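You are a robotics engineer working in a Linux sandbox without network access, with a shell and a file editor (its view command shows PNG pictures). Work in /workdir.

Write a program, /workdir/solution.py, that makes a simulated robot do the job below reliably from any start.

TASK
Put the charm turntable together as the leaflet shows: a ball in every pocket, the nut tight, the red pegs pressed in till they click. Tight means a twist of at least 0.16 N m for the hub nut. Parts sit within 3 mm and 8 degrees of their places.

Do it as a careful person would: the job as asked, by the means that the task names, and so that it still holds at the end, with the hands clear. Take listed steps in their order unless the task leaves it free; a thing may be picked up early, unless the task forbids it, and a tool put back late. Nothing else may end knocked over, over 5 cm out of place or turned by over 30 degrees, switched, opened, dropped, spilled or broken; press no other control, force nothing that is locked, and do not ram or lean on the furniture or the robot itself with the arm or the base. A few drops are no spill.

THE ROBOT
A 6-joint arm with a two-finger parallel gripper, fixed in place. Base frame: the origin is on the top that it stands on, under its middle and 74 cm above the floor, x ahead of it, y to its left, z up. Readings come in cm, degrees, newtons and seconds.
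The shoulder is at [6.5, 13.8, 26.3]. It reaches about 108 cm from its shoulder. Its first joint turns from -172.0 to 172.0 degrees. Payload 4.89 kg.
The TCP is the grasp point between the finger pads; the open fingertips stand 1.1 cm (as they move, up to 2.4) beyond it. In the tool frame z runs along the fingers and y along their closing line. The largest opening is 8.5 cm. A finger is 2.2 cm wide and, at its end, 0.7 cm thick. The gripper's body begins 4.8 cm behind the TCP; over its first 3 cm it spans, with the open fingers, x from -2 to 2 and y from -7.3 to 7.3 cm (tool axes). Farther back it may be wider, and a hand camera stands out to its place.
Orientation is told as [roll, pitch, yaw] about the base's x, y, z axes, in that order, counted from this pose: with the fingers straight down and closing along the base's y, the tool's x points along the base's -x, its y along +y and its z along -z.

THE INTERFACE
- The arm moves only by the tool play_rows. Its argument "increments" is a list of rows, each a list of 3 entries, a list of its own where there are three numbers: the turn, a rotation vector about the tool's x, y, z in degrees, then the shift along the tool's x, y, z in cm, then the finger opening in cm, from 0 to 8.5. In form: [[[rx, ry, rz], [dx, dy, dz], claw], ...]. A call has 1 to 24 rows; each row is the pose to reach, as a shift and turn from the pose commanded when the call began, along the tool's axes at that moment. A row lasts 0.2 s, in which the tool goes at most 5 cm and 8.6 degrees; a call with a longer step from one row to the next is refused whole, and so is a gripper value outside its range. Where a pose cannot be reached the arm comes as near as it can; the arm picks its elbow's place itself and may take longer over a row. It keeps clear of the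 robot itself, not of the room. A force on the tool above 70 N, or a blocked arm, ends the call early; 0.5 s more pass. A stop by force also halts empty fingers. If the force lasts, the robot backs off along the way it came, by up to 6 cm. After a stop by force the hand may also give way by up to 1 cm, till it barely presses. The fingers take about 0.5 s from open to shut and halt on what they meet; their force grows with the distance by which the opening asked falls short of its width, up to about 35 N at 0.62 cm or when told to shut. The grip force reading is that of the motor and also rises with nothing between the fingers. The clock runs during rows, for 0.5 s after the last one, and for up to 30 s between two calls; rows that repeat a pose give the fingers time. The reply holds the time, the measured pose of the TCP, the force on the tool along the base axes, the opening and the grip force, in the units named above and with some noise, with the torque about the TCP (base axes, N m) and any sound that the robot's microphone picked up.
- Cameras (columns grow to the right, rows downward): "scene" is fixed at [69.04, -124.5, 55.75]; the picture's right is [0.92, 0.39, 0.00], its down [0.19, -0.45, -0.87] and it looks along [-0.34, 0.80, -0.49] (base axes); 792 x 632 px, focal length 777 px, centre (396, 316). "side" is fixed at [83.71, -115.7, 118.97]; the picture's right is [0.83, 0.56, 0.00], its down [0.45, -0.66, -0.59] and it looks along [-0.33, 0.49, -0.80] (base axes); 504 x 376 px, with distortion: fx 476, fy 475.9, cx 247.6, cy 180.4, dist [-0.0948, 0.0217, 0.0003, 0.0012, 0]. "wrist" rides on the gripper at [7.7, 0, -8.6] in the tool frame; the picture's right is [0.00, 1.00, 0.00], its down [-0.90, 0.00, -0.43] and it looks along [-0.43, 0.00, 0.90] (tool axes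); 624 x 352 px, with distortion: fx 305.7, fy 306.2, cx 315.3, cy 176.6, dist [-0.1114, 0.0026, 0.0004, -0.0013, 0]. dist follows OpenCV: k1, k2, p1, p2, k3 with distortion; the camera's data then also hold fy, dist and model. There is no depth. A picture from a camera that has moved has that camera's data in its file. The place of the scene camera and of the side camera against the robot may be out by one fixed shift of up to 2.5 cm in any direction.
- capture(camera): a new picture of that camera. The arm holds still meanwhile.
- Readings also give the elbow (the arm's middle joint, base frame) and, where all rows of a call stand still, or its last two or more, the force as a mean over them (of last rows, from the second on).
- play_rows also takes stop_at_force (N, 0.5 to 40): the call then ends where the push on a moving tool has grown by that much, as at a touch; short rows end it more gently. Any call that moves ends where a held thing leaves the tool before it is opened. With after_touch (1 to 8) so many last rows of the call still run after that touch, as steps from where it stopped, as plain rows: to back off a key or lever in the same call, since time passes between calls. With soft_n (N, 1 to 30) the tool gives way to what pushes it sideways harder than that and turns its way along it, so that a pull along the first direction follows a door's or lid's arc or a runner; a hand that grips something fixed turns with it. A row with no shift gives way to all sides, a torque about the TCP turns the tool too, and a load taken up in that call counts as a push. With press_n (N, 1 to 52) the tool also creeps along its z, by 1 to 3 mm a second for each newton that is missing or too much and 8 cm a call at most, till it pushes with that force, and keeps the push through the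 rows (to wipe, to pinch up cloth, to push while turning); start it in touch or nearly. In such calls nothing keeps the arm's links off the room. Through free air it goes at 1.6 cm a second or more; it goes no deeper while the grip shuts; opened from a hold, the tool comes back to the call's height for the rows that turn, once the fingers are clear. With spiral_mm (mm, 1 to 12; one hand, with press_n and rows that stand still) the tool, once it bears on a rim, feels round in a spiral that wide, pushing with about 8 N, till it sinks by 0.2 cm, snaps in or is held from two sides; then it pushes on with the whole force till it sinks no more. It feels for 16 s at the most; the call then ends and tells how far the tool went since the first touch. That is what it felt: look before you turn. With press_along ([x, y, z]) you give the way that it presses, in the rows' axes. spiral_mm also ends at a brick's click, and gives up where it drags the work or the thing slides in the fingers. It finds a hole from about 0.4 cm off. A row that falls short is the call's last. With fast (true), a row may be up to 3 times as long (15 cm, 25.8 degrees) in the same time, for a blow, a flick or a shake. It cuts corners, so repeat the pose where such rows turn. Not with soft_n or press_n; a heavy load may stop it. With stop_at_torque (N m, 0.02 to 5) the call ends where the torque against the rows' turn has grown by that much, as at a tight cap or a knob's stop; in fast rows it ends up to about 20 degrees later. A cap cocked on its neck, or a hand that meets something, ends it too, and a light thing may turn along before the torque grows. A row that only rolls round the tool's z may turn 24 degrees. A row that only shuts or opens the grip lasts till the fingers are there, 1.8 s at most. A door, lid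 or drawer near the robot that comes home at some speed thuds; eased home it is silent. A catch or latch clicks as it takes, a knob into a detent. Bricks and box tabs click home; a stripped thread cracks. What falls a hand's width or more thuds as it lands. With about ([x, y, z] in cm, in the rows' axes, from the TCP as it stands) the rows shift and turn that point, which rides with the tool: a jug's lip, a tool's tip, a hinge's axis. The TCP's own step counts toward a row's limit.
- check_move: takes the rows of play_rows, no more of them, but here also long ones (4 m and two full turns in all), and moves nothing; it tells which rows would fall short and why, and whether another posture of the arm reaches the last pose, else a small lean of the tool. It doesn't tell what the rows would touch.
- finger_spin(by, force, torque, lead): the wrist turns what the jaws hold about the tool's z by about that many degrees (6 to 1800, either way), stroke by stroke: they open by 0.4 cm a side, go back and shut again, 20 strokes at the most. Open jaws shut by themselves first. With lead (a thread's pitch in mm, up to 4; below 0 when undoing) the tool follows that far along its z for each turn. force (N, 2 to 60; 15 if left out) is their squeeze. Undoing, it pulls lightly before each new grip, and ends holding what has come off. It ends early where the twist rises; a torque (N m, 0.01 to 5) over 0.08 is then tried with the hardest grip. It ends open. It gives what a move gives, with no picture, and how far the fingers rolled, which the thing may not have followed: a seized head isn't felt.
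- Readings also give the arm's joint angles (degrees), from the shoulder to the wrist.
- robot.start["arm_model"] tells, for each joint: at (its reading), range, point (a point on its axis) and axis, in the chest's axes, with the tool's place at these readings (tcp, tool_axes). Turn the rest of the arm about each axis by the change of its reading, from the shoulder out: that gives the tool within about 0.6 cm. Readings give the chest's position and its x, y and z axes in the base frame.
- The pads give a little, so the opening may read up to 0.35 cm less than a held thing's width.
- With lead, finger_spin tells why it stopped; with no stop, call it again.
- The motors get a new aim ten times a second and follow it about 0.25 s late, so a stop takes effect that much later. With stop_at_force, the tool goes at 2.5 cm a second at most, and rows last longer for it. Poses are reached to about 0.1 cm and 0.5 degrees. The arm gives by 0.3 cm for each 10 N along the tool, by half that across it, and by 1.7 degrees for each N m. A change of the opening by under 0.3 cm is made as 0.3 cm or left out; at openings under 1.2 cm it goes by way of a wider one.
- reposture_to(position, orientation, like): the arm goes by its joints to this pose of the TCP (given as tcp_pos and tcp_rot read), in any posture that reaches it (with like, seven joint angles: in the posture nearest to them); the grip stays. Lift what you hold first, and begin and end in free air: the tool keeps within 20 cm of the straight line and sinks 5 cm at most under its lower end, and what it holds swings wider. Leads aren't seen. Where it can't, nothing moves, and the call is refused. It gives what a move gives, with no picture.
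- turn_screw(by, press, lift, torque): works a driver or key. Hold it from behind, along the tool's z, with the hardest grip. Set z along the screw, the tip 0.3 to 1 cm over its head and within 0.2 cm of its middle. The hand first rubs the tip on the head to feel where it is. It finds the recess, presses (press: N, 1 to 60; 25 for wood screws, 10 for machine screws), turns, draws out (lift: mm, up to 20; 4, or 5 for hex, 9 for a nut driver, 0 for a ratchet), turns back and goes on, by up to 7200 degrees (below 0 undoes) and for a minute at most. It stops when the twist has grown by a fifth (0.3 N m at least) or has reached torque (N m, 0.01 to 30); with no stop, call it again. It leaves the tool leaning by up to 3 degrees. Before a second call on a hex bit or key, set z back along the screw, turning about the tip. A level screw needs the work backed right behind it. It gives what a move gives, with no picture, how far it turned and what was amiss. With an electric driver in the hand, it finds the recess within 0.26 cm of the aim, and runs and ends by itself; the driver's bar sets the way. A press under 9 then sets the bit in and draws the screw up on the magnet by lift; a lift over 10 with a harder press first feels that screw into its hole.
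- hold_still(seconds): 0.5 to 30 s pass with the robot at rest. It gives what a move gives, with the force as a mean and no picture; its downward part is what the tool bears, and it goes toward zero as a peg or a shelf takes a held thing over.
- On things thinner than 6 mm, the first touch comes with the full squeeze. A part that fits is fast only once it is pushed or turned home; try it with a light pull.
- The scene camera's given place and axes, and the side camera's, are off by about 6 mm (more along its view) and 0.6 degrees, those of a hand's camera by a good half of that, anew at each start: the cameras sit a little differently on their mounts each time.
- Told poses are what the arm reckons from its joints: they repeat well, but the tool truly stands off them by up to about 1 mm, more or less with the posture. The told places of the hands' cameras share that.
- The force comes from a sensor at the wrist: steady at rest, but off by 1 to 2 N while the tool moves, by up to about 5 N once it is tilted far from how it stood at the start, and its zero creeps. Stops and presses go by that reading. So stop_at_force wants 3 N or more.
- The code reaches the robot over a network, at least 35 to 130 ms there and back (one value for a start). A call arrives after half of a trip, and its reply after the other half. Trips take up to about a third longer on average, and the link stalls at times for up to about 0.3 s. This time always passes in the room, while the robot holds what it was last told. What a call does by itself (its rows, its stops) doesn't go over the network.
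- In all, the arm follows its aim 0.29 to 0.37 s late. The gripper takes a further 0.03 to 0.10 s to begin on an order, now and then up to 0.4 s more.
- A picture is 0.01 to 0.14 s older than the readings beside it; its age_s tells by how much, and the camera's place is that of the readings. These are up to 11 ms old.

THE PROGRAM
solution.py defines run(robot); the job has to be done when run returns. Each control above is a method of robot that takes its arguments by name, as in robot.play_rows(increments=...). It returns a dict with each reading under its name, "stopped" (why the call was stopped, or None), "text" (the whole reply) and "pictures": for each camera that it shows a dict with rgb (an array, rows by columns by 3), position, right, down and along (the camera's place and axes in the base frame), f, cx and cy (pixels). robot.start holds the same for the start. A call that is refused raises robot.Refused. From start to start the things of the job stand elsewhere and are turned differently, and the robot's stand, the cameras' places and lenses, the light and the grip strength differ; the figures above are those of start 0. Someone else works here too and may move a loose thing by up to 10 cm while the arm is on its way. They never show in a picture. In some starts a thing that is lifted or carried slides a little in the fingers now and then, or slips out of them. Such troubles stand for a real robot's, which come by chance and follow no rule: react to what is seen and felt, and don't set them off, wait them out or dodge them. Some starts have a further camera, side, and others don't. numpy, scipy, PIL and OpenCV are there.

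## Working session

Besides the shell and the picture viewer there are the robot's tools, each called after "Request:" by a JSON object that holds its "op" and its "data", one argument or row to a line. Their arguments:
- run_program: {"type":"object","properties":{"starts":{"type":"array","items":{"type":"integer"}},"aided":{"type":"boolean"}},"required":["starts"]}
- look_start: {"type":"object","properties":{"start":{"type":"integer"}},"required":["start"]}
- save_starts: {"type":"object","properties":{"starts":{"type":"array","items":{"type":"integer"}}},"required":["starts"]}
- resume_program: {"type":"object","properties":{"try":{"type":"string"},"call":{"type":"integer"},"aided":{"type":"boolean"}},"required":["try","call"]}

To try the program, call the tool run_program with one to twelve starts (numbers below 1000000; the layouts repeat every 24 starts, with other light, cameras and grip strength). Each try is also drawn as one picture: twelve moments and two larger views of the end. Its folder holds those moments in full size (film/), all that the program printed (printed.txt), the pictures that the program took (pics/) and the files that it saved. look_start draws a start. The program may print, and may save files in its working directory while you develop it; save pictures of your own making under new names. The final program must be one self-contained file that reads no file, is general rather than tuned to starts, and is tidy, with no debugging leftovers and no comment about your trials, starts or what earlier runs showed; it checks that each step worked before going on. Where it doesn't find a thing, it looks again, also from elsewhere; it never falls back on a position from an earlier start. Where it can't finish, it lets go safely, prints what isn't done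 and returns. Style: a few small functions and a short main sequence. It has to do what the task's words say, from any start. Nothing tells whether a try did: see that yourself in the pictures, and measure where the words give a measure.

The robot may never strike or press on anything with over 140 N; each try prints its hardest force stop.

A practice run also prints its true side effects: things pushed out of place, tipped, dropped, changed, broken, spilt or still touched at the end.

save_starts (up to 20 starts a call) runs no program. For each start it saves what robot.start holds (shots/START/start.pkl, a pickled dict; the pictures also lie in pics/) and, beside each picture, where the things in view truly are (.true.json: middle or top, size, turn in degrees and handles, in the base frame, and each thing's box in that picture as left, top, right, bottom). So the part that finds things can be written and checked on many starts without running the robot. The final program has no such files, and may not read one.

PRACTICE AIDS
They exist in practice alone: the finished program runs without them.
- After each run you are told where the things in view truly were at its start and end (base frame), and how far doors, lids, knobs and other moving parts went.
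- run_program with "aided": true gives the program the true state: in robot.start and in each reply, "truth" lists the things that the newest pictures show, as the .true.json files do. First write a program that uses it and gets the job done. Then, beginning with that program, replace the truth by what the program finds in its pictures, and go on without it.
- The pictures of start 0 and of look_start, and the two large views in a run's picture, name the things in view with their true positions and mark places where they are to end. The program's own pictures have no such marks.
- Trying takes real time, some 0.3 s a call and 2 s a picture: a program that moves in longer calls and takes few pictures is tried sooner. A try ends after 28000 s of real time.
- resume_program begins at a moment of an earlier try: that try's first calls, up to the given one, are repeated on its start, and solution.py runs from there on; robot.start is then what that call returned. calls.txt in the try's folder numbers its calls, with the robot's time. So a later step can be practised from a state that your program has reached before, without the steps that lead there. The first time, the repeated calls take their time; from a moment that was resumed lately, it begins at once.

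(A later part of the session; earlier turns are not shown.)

View /workdir/dev/m.png

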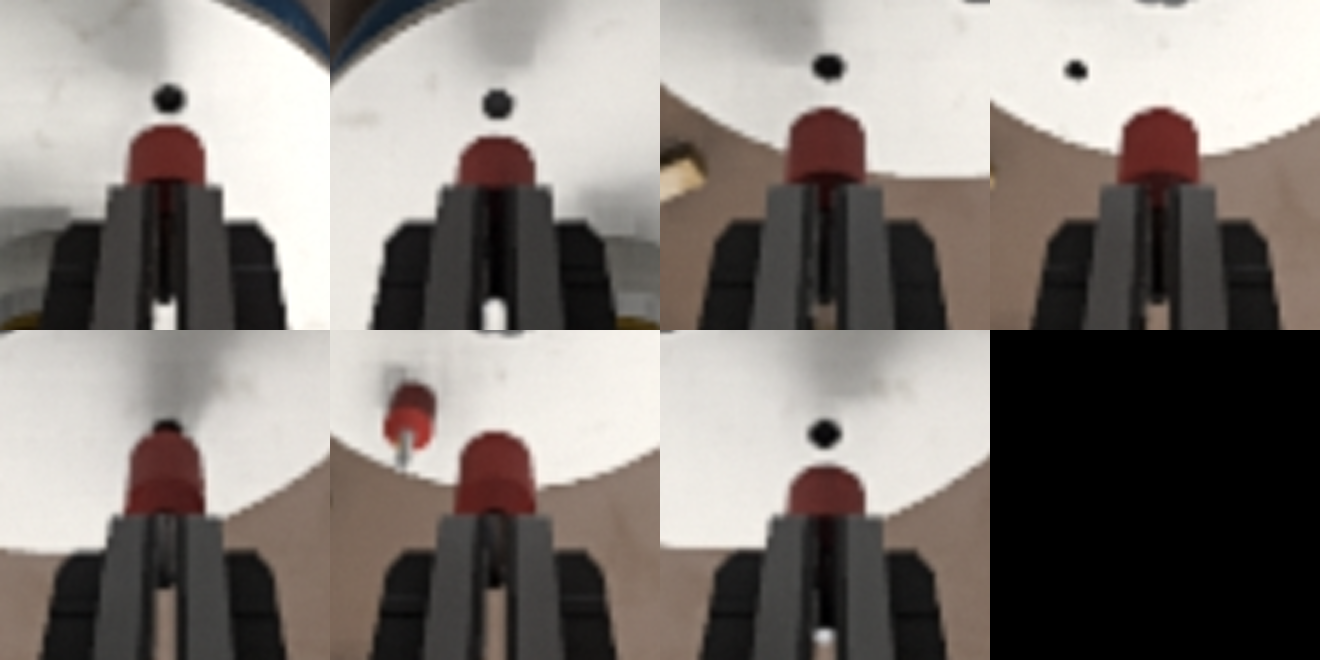

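```bash
cd /workdir && ls dev && cat dev/p1_vision.py
```

```text
balls.pkl
base0.py
build.sh
e1.py
e2.py
e3.py
e_resume.py
ev.py
exp.sh
lg.py
m.png
mk_resume.py
mont.py
ov.py
p1_old.py
p1_vision.py
p2_old.py
p2_steps.py
p2_v2.py
p3_debug.py
pg.sh
t1.py
t10.py
t11.py
t12.py
t13.py
t2.py
t3.py
t4.py
t5.py
t6.py
t7.py
t8.py
t9.py
t_fallen.py
t_foot.py
t_hole.py
tr.sh
vis0.py
"""Put the charm turntable together: ring, cage, eight balls, platter, washer, nut, four pegs.

Lengths are in cm, in the robot's base frame. A part's own frame has its origin under its
middle and z up. Parts are found by colour, then measured by fitting their edges in the
pictures of the wrist camera, which is first calibrated on the ball cage.
"""
from dataclasses import dataclass, field

import cv2
import numpy as np
from scipy.ndimage import gaussian_filter1d, map_coordinates, maximum_filter
from scipy.optimize import least_squares
from scipy.spatial.transform import Rotation

UP = np.array([0.0, 0.0, 1.0])
FINGERS_DOWN = np.diag([-1.0, 1.0, -1.0])


class Trouble(Exception):
    """A step did not work out."""


class Slipped(Trouble):
    """A part has left the fingers."""


class Missing(Trouble):
    """A part is nowhere to be seen."""


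# ---------------------------------------------------------------- geometry

def turn(rotvec):
    """Rotation matrix of a rotation vector in degrees."""
    return Rotation.from_rotvec(np.asarray(rotvec, float), degrees=True).as_matrix()


def rotvec(matrix):
    return Rotation.from_matrix(matrix).as_rotvec(degrees=True)


def radial(degrees):
    a = np.radians(degrees)
    return np.stack([np.cos(a), np.sin(a), np.zeros_like(a)], -1)


def bearing(vector):
    return np.degrees(np.arctan2(vector[1], vector[0]))


def at_height(point, z):
    return np.array([point[0], point[1], z])


def apart(a, b):
    """Distance seen from above."""
    return float(np.hypot(a[0] - b[0], a[1] - b[1]))


@dataclass(eq=False)
class Pose:
    pos: np.ndarray
    rot: np.ndarray = field(default_factory=lambda: np.eye(3))

    def __matmul__(self, other):
        return Pose(self.place(other.pos), self.rot @ other.rot)

    def place(self, points):
        return self.pos + np.asarray(points) @ self.rot.T

    def inverse(self):
        return Pose(-self.rot.T @ self.pos, self.rot.T)

    def shifted(self, shift):
        return Pose(self.pos + shift, self.rot)

    def raised(self, rise):
        return self.shifted(rise * UP)

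    @property
    def tilt(self):
        return float(np.degrees(np.arccos(np.clip(self.rot[2, 2], -1, 1))))


# ---------------------------------------------------------------- the parts

@dataclass
class Edge:
    """Points along an edge of a round part, with its direction and the way out of the material."""
    points: np.ndarray
    along: np.ndarray
    outward: np.ndarray
    cue: str
    shown: str
    axis: np.ndarray = field(default_factory=lambda: UP)

    def moved(self, pose):
        return Edge(pose.place(self.points), self.along @ pose.rot.T, self.outward @ pose.rot.T,
                    self.cue, self.shown, pose.rot @ self.axis)

    def seen_from(self, eye):
        """Which points belong to the outline for an eye given in the part's frame."""
        sight = eye - self.points
        facing = (sight * self.outward).sum(1) / np.linalg.norm(np.cross(sight, self.axis), axis=1)
        facing *= np.sign(sight @ self.axis)
        return {"all": np.isfinite(facing), "back": facing < 0, "front": facing > 0.2,
                "side": np.abs(facing) < 0.05}[self.shown]


def rim(radius, z, count, cue, shown="all", middle=(0, 0, 0), hole=False):
    out = radial(np.arange(count) * 360 / count)
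    return Edge(middle + radius * out + z * UP, np.cross(UP, out), -out if hole else out, cue, shown)


def flanks(low, high, count, cue):
    """The wall of a cylinder or cone between two rims, each given by its radius and height."""
    out = np.tile(radial(np.arange(0, 360, 5.0)), (count, 1))
    radius, z = np.repeat(np.linspace(low, high, count), 72, axis=0).T[..., None]
    spread, rise = np.subtract(high, low) / np.linalg.norm(np.subtract(high, low))
    return Edge(radius * out + z * UP, spread * out + rise * UP, rise * out - spread * UP, cue, "side")


@dataclass(eq=False)
class Part:
    name: str
    edges: list
    blob: tuple           # cue, height above the underside, zones (inner radius, outer radius, weight)
    contrast: float       # least blob score worth a closer look
    radius: float
    rest: float = 0.0     # height of its underside where it lies ready
    seat: float = 0.0     # the same on the turntable
    width: float = 0.0    # between the fingers
    grip: float = 0.0     # height of the fingertips above its underside
    handle: float = 0.0   # from its middle to where it is held
    holes: np.ndarray = None
    share: float = 0.55   # of its edges that a picture has to show


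POCKETS = 4.4 * radial(np.arange(8) * 45.0) + 0.7 * UP
SOCKETS = 5.6 * radial(np.arange(4) * 90.0) + 0.8 * UP

FOOT = Part("foot", [rim(7.44, 1.25, 120, "blue"), rim(6.2, 2.6, 60, "light", "front")],
            ("blue", 2.0, [(5.8, 7.2, 1), (8.5, 11, -1)]), 0.06, radius=7.5)
RING = Part("race ring", [rim(5.7, 0.5, 90, "any"), rim(3.1, 0.5, 60, "any", hole=True)],
            ("grey", 0.5, [(3.4, 5.4, 1), (0, 2.8, -0.5), (6.0, 7.0, -0.5)]), 0.04,
            radius=5.7, rest=0.9, seat=2.6, width=2.8, grip=0.08, handle=4.3)
CAGE = Part("ball cage", [rim(5.8, 0.7, 120, "yellow", "back"), rim(5.8, 0.0, 90, "yellow", "front")]
            + [rim(0.86, 0, 24, "yellow", "back", p, hole=True) for p in POCKETS],
            ("yellow", 0.7, [(0, 5.5, 1), (6.2, 7.5, -1)]), 0.12,
            radius=5.8, seat=3.1, width=3.1, grip=0.85, holes=POCKETS)
BALL = Part("ball", [], ("steel", 0.9, [(0, 0.6, 1), (0.95, 1.4, -1)]), 0.18,
            radius=0.8, rest=1.1, seat=3.1, width=1.6, grip=0.45)
PLATTER = Part("platter", [rim(7.8, 0.8, 120, "light", "back"), rim(7.8, 0.8, 120, "white", "front")]
               + [rim(0.33, 0, 12, "light", "all", p, hole=True) for p in SOCKETS],
               ("white", 0.8, [(0, 7.3, 1), (8.3, 9.5, -1)]), 0.25,
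               radius=7.8, seat=4.7, width=3.85, grip=1.0, holes=SOCKETS)
WASHER = Part("washer", [rim(1.4, 0.4, 48, "yellow"), rim(0.73, 0.4, 32, "yellow", "back", hole=True)],
              ("yellow", 0.4, [(0.85, 1.3, 1), (0, 0.55, -0.4), (1.6, 2.1, -0.6)]), 0.06,
              radius=1.4, rest=2.1, seat=7.3, width=2.7, grip=-0.05)
NUT = Part("hub nut", [rim(0.4, 1.7, 32, "any", hole=True), rim(1.42, 1.7, 60, "any", "back")],
           ("black", 1.2, [(0, 1.3, 1), (2.0, 2.8, -1)]), 0.25, radius=1.5, seat=7.8, width=3.0, grip=0.5)
PEG = Part("peg", [rim(0.66, 2.25, 72, "red", "back"), rim(0.66, 0.62, 72, "red", "front"),
                   flanks((0.66, 0.8), (0.66, 2.0), 8, "red")],
           ("red", 1.5, [(0, 0.6, 1), (1.4, 2.0, -1)]), 0.15, radius=0.7, rest=0.8, seat=4.9, width=0.27, grip=2.6)
TOPPLED = Pose(np.array([-1.4, 0, 0.66]), turn([0, 90, 0]))   # a peg on its side, with the pin along x
FALLEN = Part("fallen peg", [edge.moved(TOPPLED) for edge in (
    rim(0.66, 0.62, 24, "red", "front"), flanks((0.66, 0.8), (0.66, 2.0), 12, "red"),
    flanks((0.56, 2.3), (0.34, 2.48), 5, "red"), flanks((0.29, 0.15), (0.29, 0.4), 5, "red"),
    flanks((0.14, 3.0), (0.14, 4.0), 8, "any"))],
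    ("red", 0.66, [(0, 0.6, 1), (1.5, 2.1, -1)]), 0.15, radius=2.8, width=1.4, grip=0.15, share=0.7)
HOLE = Part("peg hole", [rim(0.33, 0, 32, "light", hole=True)],
            ("dark", 0.0, [(0, 0.22, 1), (0.5, 0.7, -1)]), 0.5, radius=0.4, rest=1.4, seat=5.5, share=0.8)
DISCS = (FOOT, RING, CAGE, PLATTER)   # big enough for one picture to tell their height and tilt


# ---------------------------------------------------------------- pictures

def fingertip_reach(width):
    """How far the fingertips stand beyond the TCP at an opening."""
    return float(np.interp(width, [1.5, 3, 4, 5, 7, 8.5], [2.43, 2.37, 2.25, 2.09, 1.62, 1.1]))


def edge_image(rgb, cue):
    """An image that is high on the part whose edges are looked for."""
    r, g, b = np.moveaxis(rgb, -1, 0)
    if cue == "any":
        return np.stack([g / 2, r - b, g - b])
    return {"light": g, "white": b, "yellow": g - b, "blue": b - r, "red": r - g}[cue][None]


def blob_image(rgb, cue):
    """The like in ratios, which shadows do not change."""
    r, g, b = np.moveaxis(rgb + 8, -1, 0)
    blue = (b - r) / (b + r)
    if cue == "blue":
        return np.clip(blue, 0.05, 0.45)
    if cue == "yellow":
        return np.clip((g - b) / (g + b), 0.05, 0.5) - np.clip((r - g) / (r + g) - 0.15, 0, 1)
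    if cue == "red":
        return np.clip((r - g) / (r + g), 0.1, 0.5)
    if cue == "bright":
        return g / np.median(g)
    if cue == "dark":
        return -np.log(g)
    if cue == "detail":
        return np.abs(np.log(g + 12) - cv2.GaussianBlur(np.log(g + 12), (0, 0), 1.5))
    if cue == "white":
        return np.log(b) - 2 * np.abs(blue)
    if cue == "black":
        return -np.log(r) - 2 * np.abs(blue)
    grey = np.clip(0.05 - np.abs(blue - 0.05) - np.clip((g - b) / (g + b) - 0.25, 0, 1), -0.3, 0)
    if cue == "grey":
        return np.maximum(grey, -0.15)
    speckle = cv2.GaussianBlur(np.abs(g - cv2.GaussianBlur(g, (0, 0), 2)), (0, 0), 1.5)
    return grey + np.minimum(speckle / cv2.GaussianBlur(g, (0, 0), 4), 0.25)


class View:
    """A picture with its camera; tool and width tell where the fingers hide it."""

    def __init__(self, picture, correction=np.zeros(6), tool=None, width=None):
        self.rgb = picture["rgb"].astype(np.float32)
        axes = np.array([picture[k] for k in ("right", "down", "along")], float).T
        self.told = Pose(np.array(picture["position"], float), turn(rotvec(axes)))
        self.focal = np.array([picture["f"], picture.get("fy", picture["f"])])
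        self.centre = np.array([picture["cx"], picture["cy"]]) - 0.5
        self.dist = np.array(picture.get("dist", np.zeros(5)), float)
        self.tool = tool
        self.correct(correction)
        self.free = np.zeros(self.rgb.shape[:2], np.uint8)
        self.free[3:-3, 3:-3] = 1
        if tool is not None:
            self.hide_fingers(width)
        self.images = {}

    def correct(self, correction):
        self.camera = self.told @ Pose(correction[:3], turn(correction[3:]))

    def hide_fingers(self, width):
        tip = fingertip_reach(width)
        boxes = [(1.15, -0.05, 0.85, 0.05, -3.9), (0.9, 0.5, 1.5, -0.1, -3.9), (2.0, -0.1, 3.3, -3.7, -5.5)]
        for side in (-1, 1):
            for half, inner, outer, near, far in boxes:
                corners = [(x, side * (width / 2 + y), tip + z)
                           for x in (-half, half) for y in (inner, outer) for z in (near, far)]
                hull = cv2.convexHull(self.project(self.tool.place(corners)).astype(np.int32))
                cv2.fillConvexPoly(self.free, hull, 0)
                cv2.polylines(self.free, [hull], True, 0, 4)

    def image(self, maker, cue):
        if (maker, cue) not in self.images:
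            self.images[maker, cue] = maker(self.rgb, cue)
        return self.images[maker, cue]

    def project(self, points):
        q = (np.asarray(points) - self.camera.pos) @ self.camera.rot
        x, y = np.moveaxis(np.clip(q[..., :2] / np.maximum(q[..., 2:], 1e-3), -1.5, 1.5), -1, 0)
        k1, k2, p1, p2, k3 = self.dist
        r2 = np.minimum(x * x + y * y, 2.5)
        gain = 1 + r2 * (k1 + r2 * (k2 + r2 * k3))
        return self.centre + self.focal * np.stack([x * gain + 2 * p1 * x * y + p2 * (r2 + 2 * x * x),
                                                    y * gain + 2 * p2 * x * y + p1 * (r2 + 2 * y * y)], -1)

    def shows(self, pixels):
        return map_coordinates(self.free, [pixels[..., 1], pixels[..., 0]], order=0) > 0

    def sample(self, image, pixels):
        return map_coordinates(image, [pixels[..., 1], pixels[..., 0]], order=1, mode="nearest")

    def patch(self, cue, point, inner, outer):
        """Samples of a colour cue between two radii about a point."""
        circles = np.vstack([radius * radial(np.arange(0, 360, 15.0)) for radius in np.linspace(inner, outer, 4)])
        return self.sample(self.image(blob_image, cue), self.project(point + circles))


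def blobs(view, part, around, span, count):
    """Places at a point's height and within span of it that have the part's colour pattern, best first."""
    cue, height, zones = part.blob
    size = max(zone[1] for zone in zones)
    step = size / 14
    ticks = np.arange(-span - size, span + size, step)
    grid = around + height * UP + np.stack([*np.meshgrid(ticks, ticks), np.zeros((len(ticks),) * 2)], -1)
    pixels = view.project(grid)
    shown = view.shows(pixels).astype(np.float32)
    flat = view.sample(view.image(blob_image, cue), pixels).astype(np.float32) * shown
    radius = np.hypot(*np.mgrid[-14:15, -14:15]) * step
    score = np.where(np.linalg.norm(grid[..., :2] - around[:2], axis=-1) < span, 0.0, -9.0)
    for inner, outer, weight in zones:
        kernel = ((radius >= inner) & (radius <= outer)).astype(np.float32)
        share = cv2.filter2D(shown, -1, kernel / kernel.sum())
        mean = cv2.filter2D(flat, -1, kernel / kernel.sum()) / np.maximum(share, 1e-3)
        score += np.where(share > 0.55, weight * mean, -9)
    peaks = np.argwhere((score == maximum_filter(score, 15)) & (score > part.contrast))
    found = []
    for i, j in sorted(map(tuple, peaks), key=lambda peak: -score[peak])[:count]:
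        near = np.s_[max(i - 3, 0):i + 4, max(j - 3, 0):j + 4]
        weights = np.clip(score[near] - 0.8 * score[i, j], 0, None)[..., None]
        found.append((score[i, j], at_height((grid[near] * weights).sum((0, 1)) / weights.sum(), around[2])))
    return found


def spun(view, part, pose):
    """The pose turned about the part's axis so that its holes lie on those in the picture."""
    if part.holes is None:
        return pose
    cue, size = part.edges[-1].cue, np.linalg.norm(part.edges[-1].points[0] - part.holes[-1])
    image = view.image(edge_image, cue)[0]
    ring = size * radial(np.arange(8) * 45.0)
    best = []
    for angle in np.arange(0, 360 / len(part.holes), 1.5):
        trial = pose @ Pose(np.zeros(3), turn(angle * UP))
        inside, outside = (view.project(trial.place(part.holes[:, None] + k * ring)) for k in (0.5, 1.6))
        depth = view.sample(image, outside).mean(1) - view.sample(image, inside).mean(1)
        best.append((depth[view.shows(inside).all(1)].sum(), angle, trial))
    return max(best)[2]


def match_edges(view, part, pose, window):
    """Model points, the edge pixels found across them, the normals there, and how many were sought."""
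    eye = pose.inverse().place(view.camera.pos)
    steps = np.arange(-window - 2, window + 2.1, 0.5)
    points, pixels, normals, sought = [], [], [], 0
    for edge in part.edges:
        keep = edge.seen_from(eye) & view.shows(view.project(pose.place(edge.points)))
        model = edge.points[keep]
        base = view.project(pose.place(model))
        along = view.project(pose.place(model + 0.01 * edge.along[keep])) - base
        normal = along[:, ::-1] * [1, -1] / np.linalg.norm(along, axis=1, keepdims=True)
        outward = view.project(pose.place(model + 0.01 * edge.outward[keep])) - base
        normal *= np.sign((outward * normal).sum(1, keepdims=True))
        line = base[:, None] + steps[:, None] * normal[:, None]
        profiles = [sum(view.sample(image, line + k * normal[:, None, ::-1] * [1, -1]) for k in (-1, 0, 1)) / 3
                    for image in view.image(edge_image, edge.cue)]
        fall = -2 * gaussian_filter1d(np.array(profiles), 1.5, axis=2, order=1)
        fall = np.linalg.norm(fall, axis=0) if edge.cue == "any" else fall[0]
        peak = (fall * view.shows(line))[:, 4:-4].argmax(1) + 4
        before, top, after = (fall[np.arange(len(peak)), peak + k] for k in (-1, 0, 1))
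        offset = steps[peak] + 0.25 * (before - after) / np.minimum(before - 2 * top + after, -1e-6)
        good = (top >= before) & (top >= after) & (top > 2.5)
        points.append(model[good])
        pixels.append((base + offset[:, None] * normal)[good])
        normals.append(normal[good])
        sought += len(model)
    return np.vstack(points), np.vstack(pixels), np.vstack(normals), sought


def misses(view, pose, match):
    points, pixels, normals, _ = match
    return ((view.project(pose.place(points)) - pixels) * normals).sum(1)


def softened(residuals, scale):
    """Residuals whose squares add up to a loss that outliers hardly raise."""
    return np.sign(residuals) * np.sqrt(np.log1p((residuals / scale) ** 2))


def fit(views, part, guess, slack, windows=(9, 5, 3, 2), axes=np.eye(3), correction=None):
    """Fit the part's edges. slack: how far its pose may be off along and about the axes.

    Returns the pose and the share of its edges that were found there. A camera correction,
    if given, is refined in place.
    """
    slack = np.array(slack if correction is None else [*slack, 0.5, 0.5, 0.5, 0.6, 0.6, 0.6], float)
    x = np.zeros(6) if correction is None else np.r_[np.zeros(6), correction / slack[6:]]

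    def pose_of(x):
        if correction is not None:
            correction[:] = x[6:] * slack[6:]
            for view in views:
                view.correct(correction)
        shift, twist = (x[:6] * slack[:6]).reshape(2, 3) @ axes.T
        return Pose(guess.pos + shift, turn(twist) @ guess.rot)

    def errors(x):
        pose = pose_of(x)
        return np.concatenate([misses(view, pose, match) for view, match in zip(views, matches)])

    for window in windows:
        matches = [match_edges(view, part, pose_of(x), window) for view in views]
        x = least_squares(lambda x: np.r_[softened(errors(x), window / 4), x], x, max_nfev=12).x
    sought = sum(match[3] for match in matches)
    return pose_of(x), (np.abs(errors(x)) < 0.9).sum() / max(sought, 25)


def is_ball(view, point):
    """Speckled, bright and grey, and with nothing yellow round it as there is round a pocket."""
    detail, bright, grey = (np.median(view.patch(cue, point, 0.1, 0.45)) for cue in ("detail", "bright", "grey"))
    return detail > 0.03 and bright > 0.9 and grey > -0.1 and np.median(view.patch("yellow", point, 0.8, 1.1)) < 0.2


def is_filled(view, disc, hole):
    """A ball glitters where an empty pocket shows the smooth ring; a peg is red."""
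    if disc is CAGE:
        return np.log(view.patch("bright", hole - 0.1 * UP, 0.1, 0.33) + 0.1).std() > 0.06
    return np.median(view.patch("red", hole + 1.0 * UP, 0.1, 0.4)) > 0.22


LYING = (1.0, 1.0, 0.01, 0.1, 0.1, 5.0)
LEVEL = (1.0, 1.0, 0.5, 0.1, 0.1, 5.0)
LOOSE = (1.0, 1.0, 0.5, 3.0, 3.0, 5.0)


def sightings(view, part, around, span):
    """Poses near a point at which the picture shows the part, best first."""
    found = []
    slack = LOOSE if part in DISCS else LYING
    for score, pos in blobs(view, part, around, span, 30 if part is BALL else 5):
        if part is BALL:
            found += [(score, Pose(pos))] * int(is_ball(view, pos + 0.85 * UP))
            continue
        guesses = [Pose(pos, turn(angle * UP)) for angle in (range(0, 360, 30) if part is FALLEN else [0])]
        guesses = [spun(view, part, fit([view], part, guess, slack, (9, 5))[0]) for guess in guesses]
        pose, share = max((fit([view], part, guess, slack, (5, 3, 2)) for guess in guesses), key=lambda item: item[1])
        if share > part.share:
            found.append((share, pose))
    return [pose for _, pose in sorted(found, key=lambda item: -item[0])]
```

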